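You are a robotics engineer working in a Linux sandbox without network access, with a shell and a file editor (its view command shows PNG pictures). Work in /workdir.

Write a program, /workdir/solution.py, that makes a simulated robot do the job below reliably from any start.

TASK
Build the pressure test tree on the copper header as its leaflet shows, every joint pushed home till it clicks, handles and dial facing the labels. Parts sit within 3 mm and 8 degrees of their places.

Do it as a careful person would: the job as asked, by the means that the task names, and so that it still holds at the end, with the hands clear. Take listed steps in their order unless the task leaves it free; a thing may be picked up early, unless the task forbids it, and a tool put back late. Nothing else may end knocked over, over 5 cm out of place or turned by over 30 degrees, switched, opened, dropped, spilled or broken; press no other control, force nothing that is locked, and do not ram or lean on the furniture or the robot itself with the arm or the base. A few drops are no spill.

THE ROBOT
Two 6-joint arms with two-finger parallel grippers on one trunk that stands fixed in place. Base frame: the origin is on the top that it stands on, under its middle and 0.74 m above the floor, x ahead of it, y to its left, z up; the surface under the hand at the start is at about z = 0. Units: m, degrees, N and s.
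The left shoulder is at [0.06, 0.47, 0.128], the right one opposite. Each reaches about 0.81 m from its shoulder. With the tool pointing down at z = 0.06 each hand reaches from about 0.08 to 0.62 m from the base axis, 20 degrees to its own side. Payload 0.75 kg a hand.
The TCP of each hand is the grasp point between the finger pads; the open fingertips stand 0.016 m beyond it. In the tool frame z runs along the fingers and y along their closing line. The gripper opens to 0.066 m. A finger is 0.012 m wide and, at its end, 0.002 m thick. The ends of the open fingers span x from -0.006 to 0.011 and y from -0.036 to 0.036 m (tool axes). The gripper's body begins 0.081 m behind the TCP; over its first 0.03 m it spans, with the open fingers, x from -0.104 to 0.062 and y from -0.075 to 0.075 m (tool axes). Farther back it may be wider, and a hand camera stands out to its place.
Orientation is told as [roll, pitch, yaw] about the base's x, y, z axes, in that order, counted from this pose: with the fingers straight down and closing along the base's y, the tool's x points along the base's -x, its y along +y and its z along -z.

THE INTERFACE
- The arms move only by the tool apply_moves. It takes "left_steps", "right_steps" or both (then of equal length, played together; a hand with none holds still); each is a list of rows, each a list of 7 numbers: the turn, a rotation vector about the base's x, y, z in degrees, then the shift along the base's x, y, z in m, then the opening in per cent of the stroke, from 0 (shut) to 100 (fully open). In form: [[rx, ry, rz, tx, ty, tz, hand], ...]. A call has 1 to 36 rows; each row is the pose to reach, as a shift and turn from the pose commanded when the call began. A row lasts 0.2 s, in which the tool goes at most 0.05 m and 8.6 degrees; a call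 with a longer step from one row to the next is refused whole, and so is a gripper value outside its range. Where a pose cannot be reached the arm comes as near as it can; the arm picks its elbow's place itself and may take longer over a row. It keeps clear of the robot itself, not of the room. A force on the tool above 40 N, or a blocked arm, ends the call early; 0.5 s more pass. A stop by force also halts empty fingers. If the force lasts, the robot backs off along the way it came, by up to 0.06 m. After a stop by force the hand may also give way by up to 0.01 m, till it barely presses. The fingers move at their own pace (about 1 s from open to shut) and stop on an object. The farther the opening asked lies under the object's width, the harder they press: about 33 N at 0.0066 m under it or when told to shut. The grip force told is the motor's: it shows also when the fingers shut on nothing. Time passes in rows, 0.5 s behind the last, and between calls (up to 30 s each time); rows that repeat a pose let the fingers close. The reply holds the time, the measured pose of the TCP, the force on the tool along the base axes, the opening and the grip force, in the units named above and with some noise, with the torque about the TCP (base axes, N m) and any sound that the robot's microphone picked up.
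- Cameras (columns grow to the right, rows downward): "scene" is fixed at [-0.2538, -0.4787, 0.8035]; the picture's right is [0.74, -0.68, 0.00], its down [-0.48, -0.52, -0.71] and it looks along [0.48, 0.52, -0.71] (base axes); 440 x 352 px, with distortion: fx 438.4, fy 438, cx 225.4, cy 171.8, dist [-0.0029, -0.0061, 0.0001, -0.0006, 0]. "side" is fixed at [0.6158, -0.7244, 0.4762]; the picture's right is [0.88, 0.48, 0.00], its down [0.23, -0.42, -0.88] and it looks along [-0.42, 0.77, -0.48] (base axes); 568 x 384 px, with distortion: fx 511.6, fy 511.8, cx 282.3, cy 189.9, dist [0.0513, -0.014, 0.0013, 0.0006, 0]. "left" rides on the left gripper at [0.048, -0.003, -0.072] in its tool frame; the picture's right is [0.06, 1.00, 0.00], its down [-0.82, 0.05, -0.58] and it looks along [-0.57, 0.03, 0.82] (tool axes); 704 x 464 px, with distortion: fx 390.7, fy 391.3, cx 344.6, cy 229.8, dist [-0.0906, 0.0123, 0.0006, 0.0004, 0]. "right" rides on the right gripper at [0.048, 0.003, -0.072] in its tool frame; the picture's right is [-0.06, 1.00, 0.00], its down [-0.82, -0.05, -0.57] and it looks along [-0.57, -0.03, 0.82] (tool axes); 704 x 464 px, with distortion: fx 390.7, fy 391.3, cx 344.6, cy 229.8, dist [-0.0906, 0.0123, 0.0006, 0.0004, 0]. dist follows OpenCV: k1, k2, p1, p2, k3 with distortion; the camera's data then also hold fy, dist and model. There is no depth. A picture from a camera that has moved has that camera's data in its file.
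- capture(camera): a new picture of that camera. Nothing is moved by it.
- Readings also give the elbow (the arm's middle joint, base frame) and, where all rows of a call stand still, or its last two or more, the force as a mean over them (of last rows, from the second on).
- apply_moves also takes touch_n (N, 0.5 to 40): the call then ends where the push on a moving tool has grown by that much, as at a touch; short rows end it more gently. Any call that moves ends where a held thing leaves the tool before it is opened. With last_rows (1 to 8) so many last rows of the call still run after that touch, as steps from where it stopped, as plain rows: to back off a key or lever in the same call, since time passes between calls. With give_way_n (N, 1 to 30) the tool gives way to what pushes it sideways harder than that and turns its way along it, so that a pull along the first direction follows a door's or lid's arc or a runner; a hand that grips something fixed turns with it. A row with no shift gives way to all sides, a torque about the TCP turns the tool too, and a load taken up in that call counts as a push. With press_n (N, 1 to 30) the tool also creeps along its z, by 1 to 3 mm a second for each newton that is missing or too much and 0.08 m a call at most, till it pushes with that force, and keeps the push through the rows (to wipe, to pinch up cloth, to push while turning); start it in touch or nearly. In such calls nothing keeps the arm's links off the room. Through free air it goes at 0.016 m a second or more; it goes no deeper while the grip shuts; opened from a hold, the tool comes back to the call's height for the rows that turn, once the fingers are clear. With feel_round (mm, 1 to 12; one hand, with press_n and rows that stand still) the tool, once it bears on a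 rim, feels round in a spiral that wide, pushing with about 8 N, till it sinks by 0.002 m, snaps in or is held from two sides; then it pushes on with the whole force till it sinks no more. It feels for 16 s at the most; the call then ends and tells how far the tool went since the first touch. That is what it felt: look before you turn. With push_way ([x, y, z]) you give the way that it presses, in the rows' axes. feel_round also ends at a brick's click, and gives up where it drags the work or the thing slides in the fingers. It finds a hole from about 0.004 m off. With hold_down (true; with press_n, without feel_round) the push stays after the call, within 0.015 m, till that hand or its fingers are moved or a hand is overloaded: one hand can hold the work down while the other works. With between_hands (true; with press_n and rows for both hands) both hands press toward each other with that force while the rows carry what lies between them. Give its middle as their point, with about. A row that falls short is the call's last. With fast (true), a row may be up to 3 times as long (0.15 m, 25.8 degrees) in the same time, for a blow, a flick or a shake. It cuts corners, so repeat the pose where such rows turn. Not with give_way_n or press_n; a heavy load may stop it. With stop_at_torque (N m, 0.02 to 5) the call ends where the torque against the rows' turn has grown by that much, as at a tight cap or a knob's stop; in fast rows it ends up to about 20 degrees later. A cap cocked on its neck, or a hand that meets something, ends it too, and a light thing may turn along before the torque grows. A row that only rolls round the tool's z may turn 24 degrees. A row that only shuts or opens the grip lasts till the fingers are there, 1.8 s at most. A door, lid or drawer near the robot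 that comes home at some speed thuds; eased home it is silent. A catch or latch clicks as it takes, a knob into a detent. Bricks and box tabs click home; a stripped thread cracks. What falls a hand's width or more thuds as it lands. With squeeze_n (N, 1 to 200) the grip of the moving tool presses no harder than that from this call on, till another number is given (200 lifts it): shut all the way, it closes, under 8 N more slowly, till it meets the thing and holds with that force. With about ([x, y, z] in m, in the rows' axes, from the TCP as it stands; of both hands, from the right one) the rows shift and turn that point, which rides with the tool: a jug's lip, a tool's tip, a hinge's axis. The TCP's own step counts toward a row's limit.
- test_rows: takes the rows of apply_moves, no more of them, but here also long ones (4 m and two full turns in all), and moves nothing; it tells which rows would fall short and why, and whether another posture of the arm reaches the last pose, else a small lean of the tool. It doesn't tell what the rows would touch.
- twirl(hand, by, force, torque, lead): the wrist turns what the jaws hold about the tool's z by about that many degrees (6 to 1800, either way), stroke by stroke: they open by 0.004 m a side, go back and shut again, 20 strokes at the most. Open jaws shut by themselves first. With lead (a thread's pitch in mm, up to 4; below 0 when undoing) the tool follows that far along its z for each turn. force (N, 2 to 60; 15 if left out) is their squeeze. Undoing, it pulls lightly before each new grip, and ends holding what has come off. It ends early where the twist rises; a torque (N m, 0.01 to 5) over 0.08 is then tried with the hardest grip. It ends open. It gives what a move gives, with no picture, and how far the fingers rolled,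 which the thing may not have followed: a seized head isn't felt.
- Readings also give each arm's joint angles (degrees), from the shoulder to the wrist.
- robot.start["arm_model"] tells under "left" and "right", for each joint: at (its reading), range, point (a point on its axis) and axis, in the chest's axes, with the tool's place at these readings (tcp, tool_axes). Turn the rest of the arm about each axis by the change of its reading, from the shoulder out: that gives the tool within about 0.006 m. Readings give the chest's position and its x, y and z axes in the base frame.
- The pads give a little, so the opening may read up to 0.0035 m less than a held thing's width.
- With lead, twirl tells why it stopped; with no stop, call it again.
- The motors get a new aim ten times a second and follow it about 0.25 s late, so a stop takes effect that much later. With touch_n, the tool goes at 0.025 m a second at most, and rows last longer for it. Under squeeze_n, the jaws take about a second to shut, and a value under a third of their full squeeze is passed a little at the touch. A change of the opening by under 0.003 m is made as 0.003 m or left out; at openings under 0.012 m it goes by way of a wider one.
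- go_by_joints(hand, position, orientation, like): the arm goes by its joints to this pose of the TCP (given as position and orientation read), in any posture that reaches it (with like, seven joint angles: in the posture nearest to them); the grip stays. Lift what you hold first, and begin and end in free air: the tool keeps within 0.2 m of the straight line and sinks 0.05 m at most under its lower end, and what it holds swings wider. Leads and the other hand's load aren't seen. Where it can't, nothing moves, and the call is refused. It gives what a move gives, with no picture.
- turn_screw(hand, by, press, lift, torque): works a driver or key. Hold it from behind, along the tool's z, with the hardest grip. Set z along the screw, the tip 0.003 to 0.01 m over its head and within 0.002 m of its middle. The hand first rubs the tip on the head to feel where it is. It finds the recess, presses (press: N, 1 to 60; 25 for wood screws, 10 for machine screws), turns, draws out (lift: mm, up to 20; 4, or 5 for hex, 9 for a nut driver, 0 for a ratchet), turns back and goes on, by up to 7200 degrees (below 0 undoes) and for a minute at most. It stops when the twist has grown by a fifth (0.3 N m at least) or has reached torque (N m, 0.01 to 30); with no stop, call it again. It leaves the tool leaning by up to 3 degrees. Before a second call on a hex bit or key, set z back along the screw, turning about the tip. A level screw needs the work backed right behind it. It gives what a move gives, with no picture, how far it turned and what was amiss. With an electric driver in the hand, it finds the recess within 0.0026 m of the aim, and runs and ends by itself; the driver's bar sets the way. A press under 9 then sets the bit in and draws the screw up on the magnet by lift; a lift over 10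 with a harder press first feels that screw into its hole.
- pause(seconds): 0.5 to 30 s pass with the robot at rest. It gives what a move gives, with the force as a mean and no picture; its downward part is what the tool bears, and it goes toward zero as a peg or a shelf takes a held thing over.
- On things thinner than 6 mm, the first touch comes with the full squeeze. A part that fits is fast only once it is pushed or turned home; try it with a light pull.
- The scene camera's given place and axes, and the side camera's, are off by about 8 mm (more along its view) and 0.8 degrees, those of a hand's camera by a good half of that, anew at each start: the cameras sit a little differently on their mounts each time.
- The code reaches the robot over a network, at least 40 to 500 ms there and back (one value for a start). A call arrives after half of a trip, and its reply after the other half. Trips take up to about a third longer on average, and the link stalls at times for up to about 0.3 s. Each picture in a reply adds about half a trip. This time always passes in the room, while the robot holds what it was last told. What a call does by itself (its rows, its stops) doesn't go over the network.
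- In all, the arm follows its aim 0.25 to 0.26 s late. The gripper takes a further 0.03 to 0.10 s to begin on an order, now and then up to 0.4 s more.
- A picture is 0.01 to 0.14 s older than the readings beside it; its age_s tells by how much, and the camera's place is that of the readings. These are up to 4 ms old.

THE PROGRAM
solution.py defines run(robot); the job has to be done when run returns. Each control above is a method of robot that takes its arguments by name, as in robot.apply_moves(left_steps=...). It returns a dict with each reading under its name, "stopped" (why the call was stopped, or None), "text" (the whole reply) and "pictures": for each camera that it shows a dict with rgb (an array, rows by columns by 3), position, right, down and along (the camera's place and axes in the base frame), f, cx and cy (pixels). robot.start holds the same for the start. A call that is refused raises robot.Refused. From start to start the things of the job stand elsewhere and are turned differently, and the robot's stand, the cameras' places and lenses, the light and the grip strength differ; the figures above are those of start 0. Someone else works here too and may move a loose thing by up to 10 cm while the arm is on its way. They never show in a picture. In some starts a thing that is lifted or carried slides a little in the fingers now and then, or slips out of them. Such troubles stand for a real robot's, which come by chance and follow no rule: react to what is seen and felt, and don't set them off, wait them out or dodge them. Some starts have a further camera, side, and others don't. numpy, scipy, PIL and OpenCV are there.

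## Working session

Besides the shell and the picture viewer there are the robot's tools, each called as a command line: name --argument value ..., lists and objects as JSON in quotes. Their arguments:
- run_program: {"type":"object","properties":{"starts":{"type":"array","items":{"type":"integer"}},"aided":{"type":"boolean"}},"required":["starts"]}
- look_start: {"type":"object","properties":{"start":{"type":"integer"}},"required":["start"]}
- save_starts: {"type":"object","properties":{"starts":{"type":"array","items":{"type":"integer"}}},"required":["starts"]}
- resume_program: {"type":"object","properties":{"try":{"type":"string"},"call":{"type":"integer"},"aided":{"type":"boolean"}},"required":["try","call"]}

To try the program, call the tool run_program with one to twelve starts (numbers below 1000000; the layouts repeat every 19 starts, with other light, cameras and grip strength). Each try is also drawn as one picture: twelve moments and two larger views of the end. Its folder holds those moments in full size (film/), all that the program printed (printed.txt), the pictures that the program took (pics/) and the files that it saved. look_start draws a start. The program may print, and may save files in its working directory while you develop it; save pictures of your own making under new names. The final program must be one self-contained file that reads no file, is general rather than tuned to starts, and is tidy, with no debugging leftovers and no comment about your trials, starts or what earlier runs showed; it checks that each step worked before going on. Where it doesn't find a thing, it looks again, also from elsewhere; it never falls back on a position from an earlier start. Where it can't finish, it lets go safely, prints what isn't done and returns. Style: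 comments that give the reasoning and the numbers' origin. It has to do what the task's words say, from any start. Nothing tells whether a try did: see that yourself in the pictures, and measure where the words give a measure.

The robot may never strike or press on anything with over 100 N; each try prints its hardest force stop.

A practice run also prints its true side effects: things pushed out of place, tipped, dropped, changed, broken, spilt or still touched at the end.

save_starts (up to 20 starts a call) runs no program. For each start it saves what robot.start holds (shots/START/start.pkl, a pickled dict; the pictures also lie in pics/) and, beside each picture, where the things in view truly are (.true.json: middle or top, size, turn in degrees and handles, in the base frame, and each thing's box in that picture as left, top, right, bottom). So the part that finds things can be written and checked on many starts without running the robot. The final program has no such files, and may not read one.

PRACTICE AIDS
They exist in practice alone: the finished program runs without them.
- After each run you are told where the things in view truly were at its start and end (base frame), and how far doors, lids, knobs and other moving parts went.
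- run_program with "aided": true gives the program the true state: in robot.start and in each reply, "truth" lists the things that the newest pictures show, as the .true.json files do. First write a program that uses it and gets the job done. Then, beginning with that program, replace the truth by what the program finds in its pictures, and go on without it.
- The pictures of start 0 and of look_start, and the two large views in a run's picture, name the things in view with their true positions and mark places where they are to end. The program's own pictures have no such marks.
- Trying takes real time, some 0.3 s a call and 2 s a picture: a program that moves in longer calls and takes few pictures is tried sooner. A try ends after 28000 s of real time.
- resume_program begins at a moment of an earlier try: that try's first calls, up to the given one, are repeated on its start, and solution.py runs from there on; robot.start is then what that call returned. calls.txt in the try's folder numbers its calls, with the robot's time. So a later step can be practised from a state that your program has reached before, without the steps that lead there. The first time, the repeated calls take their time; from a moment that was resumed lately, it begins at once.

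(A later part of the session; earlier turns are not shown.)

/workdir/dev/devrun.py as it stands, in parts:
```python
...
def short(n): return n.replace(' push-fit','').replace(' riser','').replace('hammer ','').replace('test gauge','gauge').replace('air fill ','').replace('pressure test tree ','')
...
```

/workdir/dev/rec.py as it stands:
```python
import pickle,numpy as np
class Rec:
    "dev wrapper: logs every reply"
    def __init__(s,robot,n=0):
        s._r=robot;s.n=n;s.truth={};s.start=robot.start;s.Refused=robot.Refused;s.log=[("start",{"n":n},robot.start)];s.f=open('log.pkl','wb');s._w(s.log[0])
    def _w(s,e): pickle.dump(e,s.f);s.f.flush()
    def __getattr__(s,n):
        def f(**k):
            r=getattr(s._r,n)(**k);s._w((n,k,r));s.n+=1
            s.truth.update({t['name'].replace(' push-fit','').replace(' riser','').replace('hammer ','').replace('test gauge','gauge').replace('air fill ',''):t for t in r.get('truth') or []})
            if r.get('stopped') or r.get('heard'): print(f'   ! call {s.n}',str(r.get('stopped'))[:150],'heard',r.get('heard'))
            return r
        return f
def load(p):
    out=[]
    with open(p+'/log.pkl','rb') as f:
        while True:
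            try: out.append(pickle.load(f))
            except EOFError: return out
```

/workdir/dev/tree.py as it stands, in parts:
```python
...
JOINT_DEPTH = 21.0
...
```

```bash
cd /workdir; cat runs/022_start20/printed.txt | cut -c1-190 | grep -v "^sight" | sed -n 151,245p
```

```text
grip 27.50 30.20
twisted [1.3 -0.3 0.3 -3.3 -2.0 -0.1] [-3.0 6.0 1.8]
socket 0.19 -3.30 9.50 1.96
   truth ([0.291, 0.013, 0.146], -88.0, 5) seated True home False
== press white valve: call 482 t=955 cpu=60
socket -1.06 -4.31 13.33 2.67
over top [-0.4 -0.3 0.2 0.4 -0.1 3.5] [0.4 0.0 1.2]
pushed False [[0.0, 0.0, 0.0, -7.9], [-0.0, 2.0, 3.0, -14.6], [1.0, -2.0, 13.0, -15.1], [1.0, 1.0, 17.0, -18.1], [-1.0, -0.0, 27.0, -18.2], [-0.0, 2.0, 30.0, -18.5], [0.0, -1.0, 39.0, -18.7]
   truth ([0.292, 0.015, 0.141], -89.0, 3) seated True home False
== twist white valve: call 510 t=1000 cpu=60
twist white valve left 0.18 -2.67 [-4.0 1.1 52.9] 60.00
socket -0.26 -0.35 3.73 0.87
socket -0.27 -0.30 4.37 0.91
at grasp [-0.1 0.1 -0.2 1.4 -0.1 0.6] [-0.5 1.9 -0.6]
grip 27.50 27.00
twisted [0.6 -0.5 -0.5 0.6 -1.1 -1.2] [-2.7 2.6 6.1]
socket -0.22 -0.11 5.77 -0.56
   truth ([0.293, 0.016, 0.14], -91.0, 2) seated True home False
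== press white valve: call 530 t=1035 cpu=64
socket -0.94 -1.32 6.55 -2.12
over top [-0.0 0.1 -0.1 -0.5 0.4 2.8] [1.8 -4.5 1.6]
pushed False [[1.0, -2.0, 0.0, -0.8], [-2.0, 2.0, -1.0, -7.3], [-0.0, -0.0, 6.0, -11.9], [-0.0, -0.0, 13.0, -12.9], [-1.0, -1.0, 18.0, -13.0], [-0.0, -1.0, 28.0, -13.5], [1.0, -3.0, 38.0, -1
   truth ([0.293, 0.016, 0.138], -91.0, 2) seated True home False
== press white valve: call 555 t=1079 cpu=64
socket -1.56 -1.27 5.02 -2.25
over top [-0.2 -0.1 -0.0 -0.7 0.6 1.5] [1.6 -3.8 1.2]
   ! call 577 None heard snap
pushed True [[2.0, -4.0, 2.0, -0.3], [-1.0, 1.0, -1.0, -1.2], [-0.0, 1.0, 5.0, -7.2], [1.0, -4.0, 10.0, -9.9], [1.0, -1.0, 19.0, -12.6], [-0.0, 1.0, 24.0, -12.7], [2.0, -4.0, 29.0, -17.9]] [
   truth ([0.293, 0.016, 0.132], -91.0, 2) seated True home True
== bring arrestor: call 580 t=1117 cpu=64
pick arrestor left True 0.60 [-11.0 0.3 55.0] 90.00 [80.9 19.5 105.6 -2.5 57.1 25.2]
at grasp [0.1 0.0 0.1 0.2 -0.2 0.1] [0.3 -0.5 1.9]
grip 24.60 26.10
in hand [0.0 -0.5 -0.3 -1.1 0.5 -0.9] 0.87
in hand [0.0 -0.1 -0.1 0.2 -0.0 -0.1] 0.75
support [0.0 0.0 0.0 0.0 0.0 0.0] 0.00 0
over rim [-0.5 0.3 0.1 -0.1 -0.5 21.8] [0.3 -1.0 0.2]
   lower 13.30 [-0.0 -0.0 -0.2 -0.6 -0.6 12.2] [-0.1 0.0 0.5]
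   lower 8.74 [-0.2 -0.1 -0.1 -0.8 -0.2 10.2] [-0.2 -0.5 1.0]
   lower 6.66 [0.1 -0.0 -0.0 -0.6 -0.4 6.4] [0.3 -0.1 0.5]
   lower 2.91 [0.2 0.0 -0.2 -0.3 -1.0 3.4] [0.0 -1.5 0.5]
   lower -0.06 [-0.0 -0.1 -0.2 -0.1 -0.1 0.4] [-1.0 -2.2 1.1]
   lower -3.11 [-0.0 -0.2 -0.2 -0.1 -0.1 -2.2] [-1.6 -0.3 3.5]
socket 0.21 -0.18 -0.88 15.06
   truth ([0.299, 0.186, 0.196], -147.0, 1) seated True home False
== press arrestor: call 616 t=1176 cpu=65
socket -0.63 -0.30 -4.39 14.55
over top [-0.5 -0.4 0.1 0.2 0.6 4.5] [-0.8 2.1 10.5]
   ! call 631 None heard snap
pushed True [[0.0, 1.0, 16.0, -0.1], [1.0, -2.0, 23.0, -1.1]] [0.3 0.2 0.5 2.4 3.2 -1.1]
   truth ([0.3, 0.187, 0.195], -147.0, 1) seated True home True
== bring gauge: call 634 t=1210 cpu=65
pick gauge right True 2.07 [11.0 -0.0 69.0] 90.00 [40.7 7.0 123.5 -1.2 50.8 54.9]
   truth ([0.281, -0.265, 0.011], 80.0, 90) seated False home False
== bring gauge: call 647 t=1231 cpu=66
pick gauge right True 2.15 [11.0 -0.0 69.0] 90.00 [40.7 6.8 123.9 -1.2 50.2 54.4]
at grasp [0.3 -0.1 0.7 -0.2 0.9 1.1] [0.0 0.0 8.3]
grip 51.30 51.00
in hand [-3.9 1.3 0.9 0.8 1.5 -1.7] 0.71
in hand [-0.3 1.0 -0.8 0.3 -0.9 -1.5] 0.68
in hand [0.2 -0.7 0.8 -0.1 1.0 1.0] 0.76
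support [0.0 0.0 -0.0 0.0 0.0 0.0] 0.00 0
over rim [-0.1 -0.1 -0.0 -1.8 -0.8 20.3] [2.0 2.0 -0.4]
   lower 13.30 [0.1 -0.0 0.1 -0.8 -1.0 16.2] [-1.0 -1.8 -0.3]
   lower 13.30 [0.1 0.2 -0.0 -0.4 -0.7 14.1] [-2.1 -1.5 0.0]
   lower 10.67 [0.4 0.5 -0.0 0.2 -0.2 14.0] [-3.1 -5.3 2.3]
   lower 10.63 [-0.2 0.1 0.1 0.6 -0.2 8.3] [-0.9 -1.3 0.1]
   lower 4.84 [-0.2 -0.0 -0.1 0.4 0.4 3.7] [0.4 -0.3 0.7]
   lower 0.13 [-0.0 -0.4 -0.0 -0.2 -0.3 -0.2] [0.0 -1.1 -0.1]
socket 1.41 0.79 -1.77 -45.44
   truth ([0.299, 0.101, 0.193], -137.0, 1) seated True home False
== twist gauge: call 686 t=1291 cpu=66
twist gauge right 0.23 45.44 [0.0 0.0 72.2] 45.00
socket -1.58 -0.70 0.57 -48.47
socket -2.26 -0.90 0.71 -48.14
at grasp [0.0 0.2 0.1 -1.3 0.0 -0.5] [-0.8 -3.7 -0.1]
grip 21.30 22.00
twisted [0.3 0.7 -0.1 1.1 0.1 0.6] [-1.6 -1.0 -1.0]
socket -0.09 -0.64 -0.51 -1.08
   truth ([0.299, 0.101, 0.193], -91.0, 0) seated True home False
== press gauge: call 704 t=1324 cpu=67
socket -1.14 -0.59 -1.38 -0.58
over top [-0.1 0.1 -0.1 -0.5 -0.3 1.4] [1.9 -4.2 1.8]
   ! call 722 None heard snap
pushed True [[0.0, -3.0, 8.0, -0.4], [-0.0, 2.0, 10.0, -0.3], [-0.0, 0.0, 16.0, -0.6], [0.0, 1.0, 23.0, -1.4]] [-1.0 0.0 0.2 1.1 -2.0 -1.4]
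   truth ([0.3, 0.1, 0.192], -91.0, 0) seated True home True
== bring nipple: call 725 t=1363 cpu=67
pick nipple right True 0.64 [-9.8 0.9 43.7] 75.00 [50.6 48.6 53.3 7.9 71.2 133.9]
at grasp [0.1 0.2 0.2 -0.5 -0.0 0.1] [-2.6 -3.2 0.3]
grip 23.80 24.00
in hand [-0.3 0.3 -0.6 -0.6 0.2 -1.5] 0.65
in hand [-1.2 0.2 -0.4 -0.1 0.0 -0.2] 0.53
in hand [0.3 0.7 0.1 0.3 -0.0 -0.8] 0.50
support [0.0 0.0 -0.0 0.0 0.0 0.0] 0.00 0
over rim [-0.0 0.2 -0.2 -0.1 0.4 22.1] [0.2 0.1 1.1]
```

View /workdir/runs/022_start20/film.png

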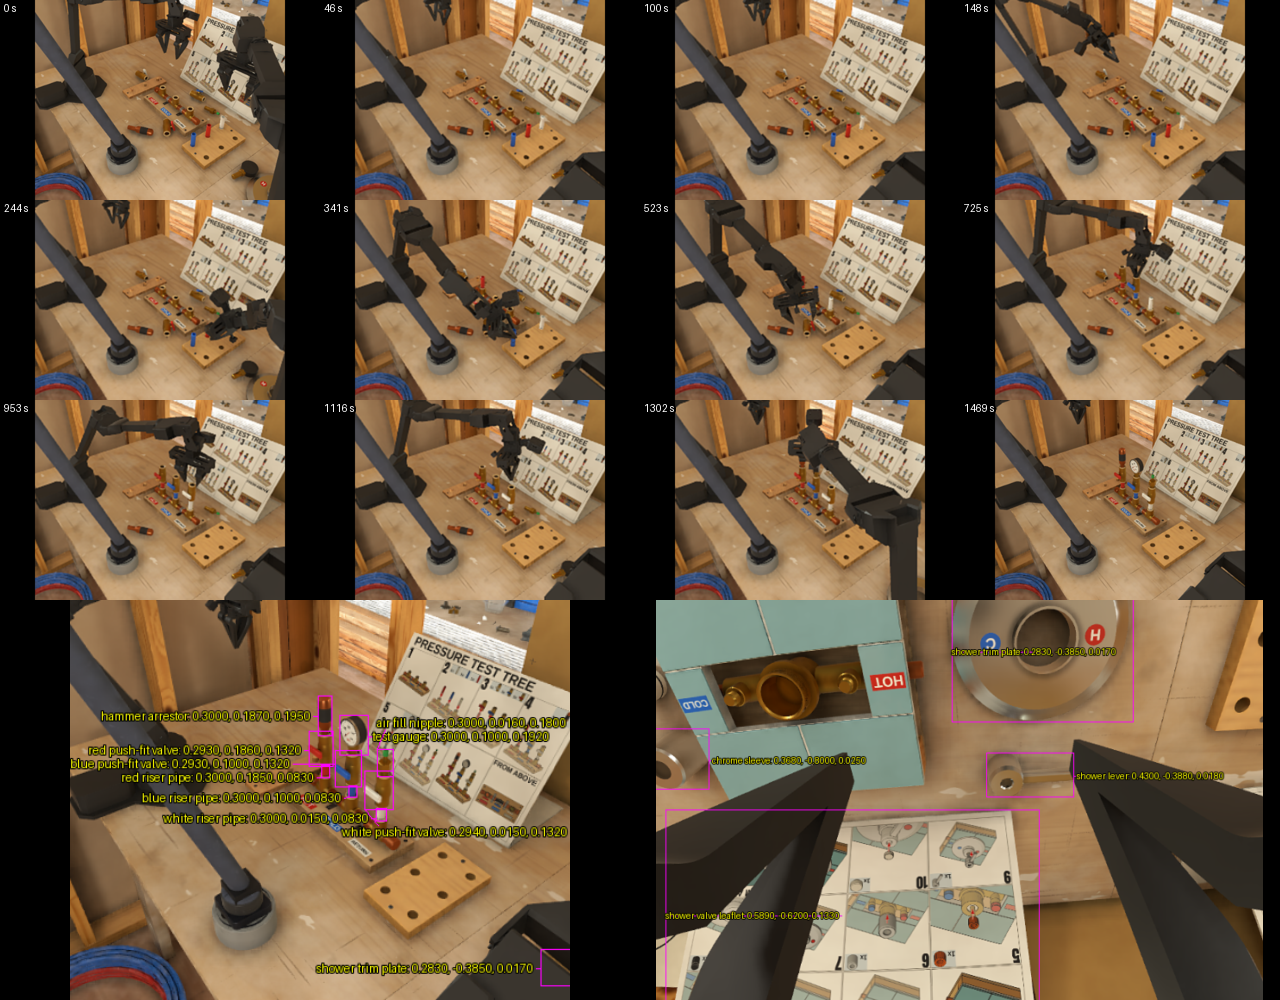

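```bash
cd /workdir
cat > tmp/a7.py <<'E'
import sys,glob; sys.path[:0]=['/workdir/dev','/workdir/tmp']
from devrun import *
L=load('runs/022_start20');last={}
for i,(n,k,r) in enumerate(L):
    for t in r.get('truth') or []:
        s=(t['centre'],t['yaw'],t['tilt'])
        if last.get(t['name'])!=s and i>300 and t['centre'][2]>.07 and t['tilt']<8 and abs(t['centre'][0]-.297)<.008 and 'pipe' in t['name']+'' or (last.get(t['name'])!=s and 'valve' in t['name'] and t['centre'][2]<.134 and t['centre'][2]>.13 and t['tilt']<8): print(i,short(t['name']),s)
        last[t['name']]=s
seen={}
for run in sorted(glob.glob('runs/01[67]*')):
    T={}
    for n,k,r in load(run):
        for t in r.get('truth') or []: T.setdefault(t['name'],t)
    hy=T['red riser pipe']['centre'][1]+.192
    for n,t in T.items():
        if not any(k in n for k in ('riser','push-fit','gauge','nipple','arrestor','tree')): seen.setdefault(n,set()).add((t['centre'][0],round(t['centre'][1]-hy,3),t['centre'][2],tuple(t['size']),t['yaw']))
    seen.setdefault('ymin',set()).add(min(round(t['centre'][1]-hy,2) for n,t in T.items() if any(k in n for k in ('push-fit','gauge','nipple','arrestor'))))
for n,s in seen.items(): print(n,list(s)[:14])
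E
python tmp/a7.py
```

```text
3 shower valve leaflet ([0.589, -0.62, 0.133], -90.0, 0)
310 red valve ([0.293, 0.185, 0.132], -92.0, 1)
369 blue valve ([0.293, 0.1, 0.132], -91.0, 2)
570 white pipe ([0.3, 0.015, 0.083], -105.0, 1)
572 white pipe ([0.3, 0.015, 0.083], -105.0, 0)
577 white valve ([0.293, 0.016, 0.132], -91.0, 2)
626 red valve ([0.293, 0.186, 0.132], -92.0, 1)
627 red valve ([0.293, 0.185, 0.132], -92.0, 1)
631 red valve ([0.293, 0.186, 0.132], -92.0, 2)
632 red valve ([0.293, 0.186, 0.132], -92.0, 1)
678 blue valve ([0.293, 0.101, 0.132], -91.0, 2)
680 blue valve ([0.293, 0.101, 0.132], -91.0, 1)
681 blue valve ([0.293, 0.101, 0.132], -91.0, 2)
682 blue valve ([0.293, 0.101, 0.132], -91.0, 1)
683 blue valve ([0.293, 0.1, 0.132], -91.0, 1)
698 blue valve ([0.293, 0.101, 0.132], -91.0, 1)
699 blue valve ([0.293, 0.1, 0.132], -91.0, 0)
716 blue valve ([0.294, 0.1, 0.132], -91.0, 1)
717 blue valve ([0.293, 0.099, 0.132], -91.0, 1)
719 blue valve ([0.294, 0.1, 0.132], -91.0, 1)
720 blue valve ([0.293, 0.1, 0.132], -91.0, 1)
721 blue valve ([0.294, 0.1, 0.132], -91.0, 1)
722 blue valve ([0.293, 0.099, 0.132], -91.0, 1)
723 blue valve ([0.293, 0.1, 0.132], -90.0, 0)
754 white valve ([0.294, 0.016, 0.132], -91.0, 1)
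755 white valve ([0.294, 0.015, 0.132], -91.0, 1)
756 white valve ([0.294, 0.016, 0.132], -91.0, 1)
757 white valve ([0.294, 0.015, 0.132], -91.0, 1)
776 white valve ([0.294, 0.015, 0.132], -91.0, 0)
779 white valve ([0.294, 0.015, 0.132], -91.0, 1)
780 white valve ([0.294, 0.016, 0.132], -91.0, 1)
781 white valve ([0.294, 0.015, 0.132], -91.0, 1)
shower trim plate [(0.285, -0.48, 0.017, (0.17, 0.17, 0.033), -90.0)]
shower lever [(0.43, -0.488, 0.018, (0.04, 0.105, 0.036), 180.0), (0.43, -0.487, 0.018, (0.04, 0.105, 0.036), 180.0)]
shower valve leaflet [(0.589, -0.72, 0.133, (0.42, 0.193, 0.265), -90.0)]
ymin [-0.23, -0.36, -0.31, -0.33, -0.35, -0.28, -0.09, -0.32, -0.29]
chrome sleeve [(0.368, -0.9, 0.025, (0.053, 0.053, 0.05), -90.0)]
```

```bash
cd /workdir; ls; ls dev dev/src; wc -l dev/src/*.py; cat dev/build.sh; cat tmp/ed.py
```

```text
dev
pics
runs
shots
solution.py
start0
tmp
dev:
__pycache__
build.sh
cal.py
det.py
devrun.py
gfit.py
kfit.py
kin.py
models.py
mot.py
ortho.py
rec.py
sfm.py
src
tree.py
vis.py

dev/src:
10_base.py
20_shapes.py
25_parts.py
30_vision.py
40_arm.py
50_calibrate.py
60_search.py
65_plan.py
70_job.py
80_work.py
  124 dev/src/10_base.py
  226 dev/src/20_shapes.py
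   89 dev/src/25_parts.py
  237 dev/src/30_vision.py
  263 dev/src/40_arm.py
   74 dev/src/50_calibrate.py
  185 dev/src/60_search.py
  182 dev/src/65_plan.py
  198 dev/src/70_job.py
  299 dev/src/80_work.py
 1877 total
#!/bin/sh
cd /workdir/dev && cat src/*.py > tree.py && python -m py_compile tree.py
def sub(f,a,b,n=1):
    p='/workdir/dev/src/'+f;s=open(p).read();assert s.count(a)>=1,(f,a);open(p,'w').write(s.replace(a,b,n))
```

```bash
cd /workdir; cat dev/src/10_base.py dev/src/20_shapes.py dev/src/25_parts.py
```

```text
"""Builds the pressure test tree on the copper header, in the order of its leaflet.

The arms read their own pose some degrees wrong, so the program first calibrates them on the header with the hand
cameras. It finds things by fitting the outlines of measured models to the pictures. Each part is then picked up,
measured in the hand, set loosely into its socket, turned to face the labels, and pushed home from above.

Poses are 4 x 4 matrices, in metres and radians; most functions also take whole stacks of them.
"""
from functools import cached_property, lru_cache
from itertools import islice, product

import cv2
import numpy as np
from scipy.optimize import least_squares
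from scipy.spatial import ConvexHull
from scipy.spatial.transform import Rotation

MM = 1e-3
DEG = np.pi / 180
X, Y, Z = 0, 1, 2
UP = np.array([0, 0, 1.0])
inv, norm = np.linalg.inv, np.linalg.norm


# ------------------------------------------------------------------------------------------------------------ poses

def shift(x=0.0, y=0.0, z=0.0):
    offset = np.stack(np.broadcast_arrays(x, y, z), -1)
    pose = np.tile(np.eye(4), offset.shape[:-1] + (1, 1))
    pose[..., :3, 3] = offset
    return pose


def turn(axis, angle):
    i, j = (axis + 1) % 3, (axis + 2) % 3
    pose = np.tile(np.eye(4), np.shape(angle) + (1, 1))
    pose[..., i, i] = pose[..., j, j] = np.cos(angle)
    pose[..., j, i] = np.sin(angle)
    pose[..., i, j] = -np.sin(angle)
    return pose


def carry(pose, points):
    """The points (n x 3) of a frame, in the frame's parent."""
    return np.asarray(points) @ np.swapaxes(pose[..., :3, :3], -1, -2) + pose[..., None, :3, 3]


def rotvec(matrix):
    return Rotation.from_matrix(matrix[..., :3, :3].reshape(-1, 3, 3)).as_rotvec().reshape(matrix.shape[:-2] + (3,))


def nudge(pose, twist):
    """The pose moved by a small turn and shift (six numbers) in its own axes."""
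    step = shift(*twist[3:])
    step[:3, :3] = Rotation.from_rotvec(twist[:3]).as_matrix()
    return pose @ step


def gap(a, b):
    """The twist that nudges a to b."""
    step = inv(a) @ b
    return np.concatenate([rotvec(step), step[..., :3, 3]], -1)


def travel(a, b):
    """The turn and shift from a to b in the base's axes, which is how rows are told."""
    return np.concatenate([rotvec(b @ inv(a)), b[..., :3, 3] - a[..., :3, 3]], -1)


def wrap(angle):
    return (angle + np.pi) % (2 * np.pi) - np.pi


def grid(*axes):
    """All combinations of the values, as one flat array for each axis."""
    return [a.ravel() for a in np.meshgrid(*axes, indexing="ij")]


def around(step):
    return np.arange(-180, 180, step) * DEG


FINGERS_DOWN = np.diag([-1.0, 1.0, -1.0, 1.0])      # the tool at orientation [0, 0, 0]


def pointing(heading, lean, flip=0):
    """A tool that leans from straight down toward the heading; flipped, its camera is on the upper side."""
    return turn(Z, heading) @ turn(Y, -np.asarray(lean)) @ FINGERS_DOWN @ turn(Z, np.pi * np.asarray(flip))


# ------------------------------------------------------------------------------------------------------- kinematics

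# Link lengths and joint ranges are those of arm_model. Its third joint is fixed and left out here, and the left
# arm counts three joints the other way round.
HANDS = ("left", "right")
SHOULDER = {"left": shift(0.06, 0.47, 0.128), "right": shift(0.06, -0.47, 0.128)}
SENSE = {"left": np.array([-1, 1, 1, -1, 1, -1]), "right": np.ones(6)}
UPPER_ARM, CRANK, FOREARM, HAND = np.hypot(0.05955, 0.3), np.arctan2(0.05955, 0.3), 0.3, 0.1997
# The elbow and the wrist are also kept from being straight, where small moves of the tool swing the joints widely.
JOINT_RANGE = np.array([[-175, -104, 24, -175, 12, -175], [175, 70, 178, 175, 126, 175]]) * DEG


def forward(hand, joints):
    """The tool's pose and the elbow's place."""
    q = np.moveaxis(joints * SENSE[hand], -1, 0)
    elbow = SHOULDER[hand] @ turn(Z, q[0]) @ turn(Y, q[1] + CRANK) @ shift(z=UPPER_ARM)
    wrist = elbow @ turn(Y, q[2] - CRANK) @ shift(z=FOREARM)
    return wrist @ turn(Z, q[3]) @ turn(Y, q[4]) @ turn(Z, q[5]) @ shift(z=HAND), elbow[..., :3, 3]


def backward(hand, tool):
    """The joints for a tool pose, elbow up. Out of reach, the elbow comes out straight and so out of range."""
    wrist = tool[..., :3, 3] - HAND * tool[..., :3, Z] - SHOULDER[hand][:3, 3]
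    x, y, z = np.moveaxis(wrist, -1, 0)
    bend = np.arccos(np.clip((x * x + y * y + z * z - UPPER_ARM ** 2 - FOREARM ** 2)
                             / (2 * UPPER_ARM * FOREARM), -1, 1))
    waist = np.arctan2(y, x)
    lean = np.arctan2(np.hypot(x, y), z) - np.arctan2(FOREARM * np.sin(bend), UPPER_ARM + FOREARM * np.cos(bend))
    rest = turn(Y, -lean - bend) @ turn(Z, -waist) @ tool
    return np.stack([waist, lean - CRANK, bend + CRANK, np.arctan2(rest[..., 1, 2], rest[..., 0, 2]),
                     np.arccos(np.clip(rest[..., 2, 2], -1, 1)),
                     np.arctan2(rest[..., 2, 1], -rest[..., 2, 0])], -1) * SENSE[hand]


# ----------------------------------------------------------------------------------------------------------- shapes

WOOD, BRASS, COPPER, RED, BLUE, WHITE, GREEN, BLACK, BORE = range(9)
COLLET, STEEL = WOOD, WHITE                         # the cameras cannot tell these apart
ALONG_X, ALONG_Y = turn(Y, np.pi / 2), turn(X, -np.pi / 2)


class Shape:
    """A rigid thing made of turned pieces and convex blocks, given in mm. It serves for outlines and clearances."""

    def __init__(self, step=1.5):
        self.step = step * MM                       # spacing of the points along edges
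        self.lathes, self.hulls, self.points, self.tangents = [], [], [], []

    def lathe(self, profile, axis=np.eye(4), at=(0, 0, 0)):
        """profile: rows of radius, height and the material from there to the next row."""
        corners = np.array([row[:2] for row in profile]) * MM
        frame = shift(*np.multiply(at, MM)) @ axis
        self.lathes.append((frame, corners, np.array([row[2] for row in profile[:-1]])))
        for r, z in corners[corners[:, 0] > 0]:
            t = np.linspace(0, 2 * np.pi, int(2 * np.pi * r / self.step), endpoint=False)
            self.points.append(carry(frame, np.c_[r * np.cos(t), r * np.sin(t), z + 0 * t]))
            self.tangents.append(np.c_[-np.sin(t), np.cos(t), 0 * t] @ frame[:3, :3].T)
        return self

    def hull(self, corners, material):
        corners = np.array(corners) * MM
        hull = ConvexHull(corners)
        self.hulls.append((np.unique(hull.equations.round(7), axis=0), material, corners))
        for i, neighbours in enumerate(hull.neighbors):
            for k, j in enumerate(neighbours):
                if j > i and hull.equations[i, :3] @ hull.equations[j, :3] < 0.9999:
                    points, tangents = self.line(*corners[np.delete(hull.simplices[i], k)])
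                    self.points.append(points)
                    self.tangents.append(tangents)
        return self

    def box(self, xs, ys, zs, material):
        return self.hull(list(product(xs, ys, zs)), material)

    def hexagon(self, flats, heights, material):
        r = flats / np.sqrt(3)
        return self.hull([(r * np.sin(a), r * np.cos(a), z) for a in around(60) for z in heights], material)

    def line(self, a, b):
        n = int(norm(b - a) / self.step + 0.3)
        return a + np.outer((np.arange(n) + 0.5) / max(n, 1), b - a), np.tile((b - a) / norm(b - a), (n, 1))

    @cached_property
    def bounds(self):
        points = np.concatenate(self.points)
        return np.array(list(product(*zip(points.min(0), points.max(0)))))

    @cached_property
    def skin(self):
        """Points of its edges, about 5 mm apart."""
        points = np.concatenate(self.points)
        return points[np.unique(points // (5 * MM), axis=0, return_index=True)[1]]

    def edges(self, eye):
        """Points and tangents of all creases, and of the outlines that the turned pieces show to the eye."""
        points, tangents = list(self.points), list(self.tangents)
        for frame, corners, _ in self.lathes:
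            x, y, z = (eye - frame[:3, 3]) @ frame[:3, :3]
            for (r0, z0), (r1, z1) in zip(corners[:-1], corners[1:]):
                if abs(z1 - z0) < 0.7 * self.step:
                    continue
                cosine = (r0 + (r1 - r0) * (z - z0) / (z1 - z0)) / (np.hypot(x, y) + 1e-9)
                for t in np.arctan2(y, x) + np.array([-1, 1]) * np.arccos(cosine) if abs(cosine) < 1 else ():
                    c, s = np.cos(t), np.sin(t)
                    line = self.line(*carry(frame, [[r0 * c, r0 * s, z0], [r1 * c, r1 * s, z1]]))
                    points.append(line[0])
                    tangents.append(line[1])
        return np.concatenate(points), np.concatenate(tangents)

    def cast(self, eye, rays):
        """How far each unit ray from the eye goes before it meets the shape, and the material there."""
        depth, material = np.full(len(rays), np.inf), np.full(len(rays), WOOD)

        def passing(middle, radius):
            along = rays @ (middle - eye)
            return np.flatnonzero((norm(middle - eye) ** 2 - along ** 2 < radius ** 2) & (along > -radius))

        def meet(i, t, found):
            nearer = t < depth[i]
            depth[i[nearer]], material[i[nearer]] = t[nearer], np.broadcast_to(found, t.shape)[nearer]

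        with np.errstate(all="ignore"):
            for frame, corners, materials in self.lathes:
                low, high = corners[:, 1].min(), corners[:, 1].max()
                i = passing(frame[:3] @ [0, 0, (low + high) / 2, 1], np.hypot(corners[:, 0].max(), (high - low) / 2))
                if not len(i):
                    continue
                e, d = (eye - frame[:3, 3]) @ frame[:3, :3], rays[i] @ frame[:3, :3]
                dd, de, ee, dz = (d[:, :2] ** 2).sum(1)[:, None], (d[:, :2] @ e[:2])[:, None], e[:2] @ e[:2], d[:, 2:]
                (r0, z0), (r1, z1) = corners[:-1].T, corners[1:].T
                slope = (r1 - r0) / (z1 - z0)
                radius = r0 + slope * (e[2] - z0)
                a, b = dd - (slope * dz) ** 2, de - slope * dz * radius
                root = np.sqrt(b * b - a * (ee - radius ** 2))
                t = np.array([-b - root, -b + root]) / a
                cone = np.where(((e[2] + t * dz - z0) * (e[2] + t * dz - z1) <= 0) & (t > 0), t, np.inf).min(0)
                t = (z0 - e[2]) / dz
                rr = dd * t * t + 2 * de * t + ee
                ring = np.where(((rr - r0 ** 2) * (rr - r1 ** 2) <= 0) & (t > 0), t, np.inf)
                t = np.where(z0 == z1, ring, cone)
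                meet(i, t.min(1), materials[t.argmin(1)])
            for planes, found, corners in self.hulls:
                i = passing(corners.mean(0), norm(corners - corners.mean(0), axis=1).max())
                slope = rays[i] @ planes[:, :3].T
                t = -(planes[:, :3] @ eye + planes[:, 3]) / slope
                enter, leave = np.where(slope < 0, t, -np.inf).max(1), np.where(slope > 0, t, np.inf).min(1)
                meet(i, np.where((enter <= leave) & (enter > 0), enter, np.inf), found)
        return depth, material

    def distance(self, points):
        """A lower bound on each point's distance from the shape; negative inside it."""
        least = np.full(len(points), np.inf)
        for frame, corners, _ in self.lathes:
            x, y, z = ((points - frame[:3, 3]) @ frame[:3, :3]).T
            side = np.hypot(x, y) - corners[:, 0].max()
            end = np.maximum(z - corners[:, 1].max(), corners[:, 1].min() - z)
            least = np.minimum(least, np.where((side > 0) & (end > 0), np.hypot(side, end), np.maximum(side, end)))
        for planes, _, _ in self.hulls:
            least = np.minimum(least, (planes[:, :3] @ points.T + planes[:, 3:]).max(0))
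        return least


# All sizes below were measured by fitting these outlines to close pictures from the calibrated hand cameras.

SOCKET_SPACING, SOCKET_TOP = 85.0, 68.2
SOCKET_SIDE = {RED: 1, BLUE: 0, WHITE: -1}          # HOT, COLD and RETURN along the header's y
LABEL_MIDDLE = (-48.0, 19.3)                        # x and z


def socket(top, way=1):
    """The profile of a push-fit socket from the bottom of its bore out, over the chamfered collet, to the brass."""
    return [(r, top - way * depth, material) for r, depth, material in (
        (0, 22, BORE), (8.35, 22, BORE), (8.35, 3.5, COLLET), (8.35, 1.5, COLLET), (9.85, 0, COLLET), (12.1, 0, COLLET),
        (12.1, 3.6, BRASS), (13.5, 3.6, BRASS))]


def header_shape():
    """Its origin lies on the bench under the middle socket, and the labels are on its -x side."""
    shape = Shape(2.5).box((-66, 43), (-133, 133), (0, 19.1), WOOD)
    for colour, side in SOCKET_SIDE.items():
        y = side * SOCKET_SPACING
        shape.box((-56.55, -39.45), (y - 26, y + 26), (18, LABEL_MIDDLE[1]), colour)
        shape.lathe(socket(SOCKET_TOP) + [(13.5, 41.8, BRASS), (12.9, 31.8)], at=(0, y, 0))
        shape.lathe([(11, -19.1, BRASS), (12.9, -19.1, BRASS), (12.9, 19.1, BRASS), (11, 19.1)], ALONG_Y, (0, y, 31.8))
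    for s in (-1, 1):
        shape.lathe([(11, 19.1 * s, COPPER), (11, 37 * s, STEEL), (12.1, 37 * s, STEEL), (12.1, 47.8 * s, STEEL),
                     (11, 47.8 * s, COPPER), (11, 65.9 * s)], ALONG_Y, (0, 0, 31.8))
        shape.lathe([(11, 104.1 * s, COPPER), (11, 115.5 * s, COPPER), (12.3, 115.5 * s, COPPER),
                     (12.3, 130.1 * s, COPPER), (0, 130.1 * s)], ALONG_Y, (0, 0, 31.8))
    return shape


def strip_shape():
    shape = Shape(5).box((-100, 100), (-30, 30), (0, 11.7), WOOD)
    for x in (-70, 0, 70):
        shape.lathe([(7, 11.7, WOOD), (7, 28, WOOD), (0, 28)], at=(x, 0, 0))
    return shape


HEADER, PEG_STRIP = header_shape(), strip_shape()
PIPE_BLOCK = Shape(5).box((-100, 100), (-55, 55), (0, 19), WOOD)
BLOCK_HOLES = shift(*grid([-70 * MM, 0, 70 * MM], [32.7 * MM, -32.7 * MM]))
LEAFLET_WIDTH, LEAFLET_TOP = 420, (179, 265)        # an easel: its face leans back from the origin to this x and z
LEAFLET = Shape(15).hull([(x, s * LEAFLET_WIDTH / 2, z) for x, z in ((0, 0), LEAFLET_TOP, (193, 0)) for s in (-1, 1)],
                         WHITE)
TRUNK = Shape(10).lathe([(45, 0, BLACK), (45, 60, BLACK), (0, 60)]).lathe([(20, 60, BLACK), (20, 800)])
for at in (60, 470, 0), (60, -470, 0):              # the arms' feet
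    TRUNK.lathe([(105, 0, BLACK), (105, 12, BLACK), (0, 12)], at=at).lathe([(62, 12, BLACK), (62, 85, BLACK), (0, 85)], at=at)


# A part's z runs up its axis from its lower end, and its handle or dial faces -x, as on the finished tree.

def pipe_shape(colour):
    return Shape().lathe([(6, 0, colour), (7.95, 0, colour), (7.95, 72, colour), (6, 72, colour), (6, 0)])


def valve_shape(colour):
    shape = Shape().lathe([(15.1, 28.2, BRASS), (15.1, 41.8)]).lathe([(4.9, -14, BRASS), (4.9, -20.4)], ALONG_X,
                                                                     (0, 0, 35))
    for s in (-1, 1):
        shape.lathe([(15.1, 35 + 6.8 * s, BRASS), (13.5, 35 + 13.7 * s)])
        shape.lathe(socket(35 + 35 * s, s) + [(13.5, 35 + 13.7 * s)])
    bevelled = np.array([3.75, 20.8, 6.8]) - 1.4 * (1 - np.eye(3))
    return shape.hull([(-24.15, 0, 35) + corner * signs for corner in bevelled for signs in product((-1, 1), repeat=3)],
                      colour)


def spigot(material):
    return Shape().lathe([(0, 0, material), (7, 0, material), (7.95, 1, material), (7.95, 30.2)])


def arrestor_shape():
    return spigot(COPPER).lathe([(7.95, 30.2, COPPER), (13.05, 39, COPPER), (13.05, 51.5, BLACK),
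                                 (13.05, 80.3, COPPER), (13.05, 92.5, COPPER), (10, 98, COPPER), (0, 98)])


def gauge_shape():
    return spigot(BRASS).hexagon(17.8, (30.2, 41.5), BRASS).lathe(
        [(0, 11, BLACK), (25, 11, BLACK), (25, -11, WHITE), (0, -11)], ALONG_X, (0, 0, 66))


def nipple_shape():
    return spigot(BRASS).hexagon(22.2, (30.2, 45.8), BRASS).lathe(
        [(4, 45.8, BRASS), (4, 58.3, GREEN), (4.85, 58.3, GREEN), (4.85, 69, GREEN), (0, 69)])


@lru_cache(maxsize=None)
def finger_shape(opening_mm):
    """The fingers as their own camera sees them, in the tool's axes. They taper, and their tips meet first."""
    shape = Shape(1)
    for s in (-1, 1):
        inner = opening_mm / 2
        tip = product((-0.9, 9), (s * inner, s * (inner + 1.9)), (16,))
        root = product((-29.4, 24.4), (s * (inner + 7.8), s * (inner + 36)), (-62,))
        shape.hull([*tip, *root], BLACK)
        shape.lathe([(0, s * (inner + 7.8), BLACK), (9.5, s * (inner + 7.8), BLACK), (9.5, s * (inner + 30), BLACK),
                     (0, s * (inner + 30))], ALONG_Y, (19, 0, -50))
    return shape


# ------------------------------------------------------------------------------------------------------------ parts

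# Heights over the bench, in mm, at which the joints of a finished stack open: each part goes 21 mm deep.
JOINT_DEPTH = 21.0
PIPE_TOP = SOCKET_TOP - JOINT_DEPTH + 72
VALVE_TOP = PIPE_TOP - JOINT_DEPTH + 70


def lying(height, middle, rolls=(0,), rise=0):
    """Poses on the bench, about the middle of the part; unrolled, its -x side is up."""
    return [shift(z=height * MM) @ turn(Y, (90 - rise) * DEG) @ turn(Z, roll * DEG) @ shift(z=-middle * MM)
            for roll in rolls]


def on_axis(low, high):
    return np.outer(np.linspace(low, high, 8), [0, 0, MM])


def ring(axis, radius, height):
    return (shift(z=height) @ turn(axis, around(45)))[:, :3] @ [0, radius, 0, 1] * MM


class Kind:
    """What parts of one sort share. Lengths are given in mm.

    mouth: the height of the joint that it goes into.   play: how much higher it rests till it has clicked.
    holds: where the fingers can take it: height on its axis, width there, dislike, and perhaps the only headings.
    rests: groups of poses in which it can lie about.   keyed: it must face the labels.
    probes: points in it that show a material (None: its own colour) from any side, or that must not.
    """

    def __init__(self, length, middle, mouth, play, holds, rests, probes, keyed=False):
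        self.length, self.middle, self.mouth, self.play = length * MM, middle * MM, mouth * MM, play * MM
        self.holds, self.rests, self.probes, self.keyed = holds, rests, probes, keyed
        self.end_for_end = shift(z=self.length) @ turn(X, np.pi)


STANDING = [np.eye(4)]
FACES, RIM = np.array([-90, 90]) * DEG, np.array([0, 180]) * DEG
PIPE = Kind(72, 36, SOCKET_TOP, 1.7,
            holds=[(54, 15.9, 0), (42, 15.9, 0.2)],
            rests=[STANDING, lying(8, 36)],
            probes=[(None, on_axis(24, 62), True), (None, on_axis(80, 90), False), (None, ring(Z, 19, 45), False)])
VALVE = Kind(70, 35, PIPE_TOP, 8, keyed=True,
             holds=[(35, 30.2, 0), (54, 27, 0.1), (60, 27, 0.3), (16, 27, 0.3), (10, 27, 0.5)],
             rests=[STANDING, lying(15, 35, (-72, -50, -25, 0, 25, 50, 72)), lying(27.5, 35, [180], rise=29)],
             probes=[(None, np.linspace((-24, -17, 35), (-24, 17, 35), 8) * MM, True), (BRASS, on_axis(8, 22), True),
                     (BRASS, on_axis(48, 62), True)])
ARRESTOR = Kind(98, 60, VALVE_TOP, 1.7,
                holds=[(52, 26.1, 0), (67, 26.1, 0.1), (82, 26.1, 0.5), (12, 15.9, 2)],
                rests=[lying(13, 60)],
                probes=[(BLACK, on_axis(55, 77), True), (COPPER, on_axis(4, 46), True), (COPPER, on_axis(85, 94), True)])
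GAUGE = Kind(92, 66, VALVE_TOP, 1.7, keyed=True,
             holds=[(66, 51, 0, RIM), (68, 22, 0, FACES), (34, 19, 0.6, RIM), (12, 15.9, 2)],
             rests=[lying(11, 66, [180]), lying(11, 66)],
             probes=[(BRASS, on_axis(3, 33), True), (BRASS, on_axis(-14, -8), False),
                     ((BLACK, WHITE), ring(X, 18, 66), True)])
NIPPLE = Kind(69, 38, VALVE_TOP, 1.7,
              holds=[(38, 24, 0), (12, 15.9, 2), (63, 9.7, 2)],
              rests=[lying(11, 38, rise=6)],
              probes=[(GREEN, on_axis(60, 67), True), (BRASS, on_axis(3, 28), True), (BRASS, on_axis(32, 54), True)])


class Part:
    def __init__(self, name, kind, shape, stack):
        self.name, self.kind, self.shape, self.stack = name, kind, shape, stack
        self.pose = None                            # None while it is not known where it is
        self.last_pose = None
        self.seated = self.home = False
        self.either_end = kind is VALVE             # its ends look alike, yet only one clicks onto a pipe
        self.probes = [(np.ravel(stack if materials is None else materials), *rest) for materials, *rest in kind.probes]

    def middle(self, pose=None):
        return (self.pose if pose is None else pose)[..., :3, :] @ [0, 0, self.kind.middle, 1]

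    def alike(self, a, b):
        near = norm(self.middle(a) - self.middle(b), axis=-1) < 12 * MM
        return near & (abs(a[..., :3, Z] @ b[:3, Z]) > 0.85) & ((a[..., :3, X] @ b[:3, X] > 0.7) | (not self.kind.keyed))


def parts_in_order():
    """The leaflet's steps: pipes, valves of the same colours, arrestor on HOT, gauge on COLD, nipple on RETURN."""
    colours = {"red": RED, "blue": BLUE, "white": WHITE}
    return [*(Part(f"{name} pipe", PIPE, pipe_shape(colour), colour) for name, colour in colours.items()),
            *(Part(f"{name} valve", VALVE, valve_shape(colour), colour) for name, colour in colours.items()),
            Part("arrestor", ARRESTOR, arrestor_shape(), RED), Part("gauge", GAUGE, gauge_shape(), BLUE),
            Part("nipple", NIPPLE, nipple_shape(), WHITE)]
```

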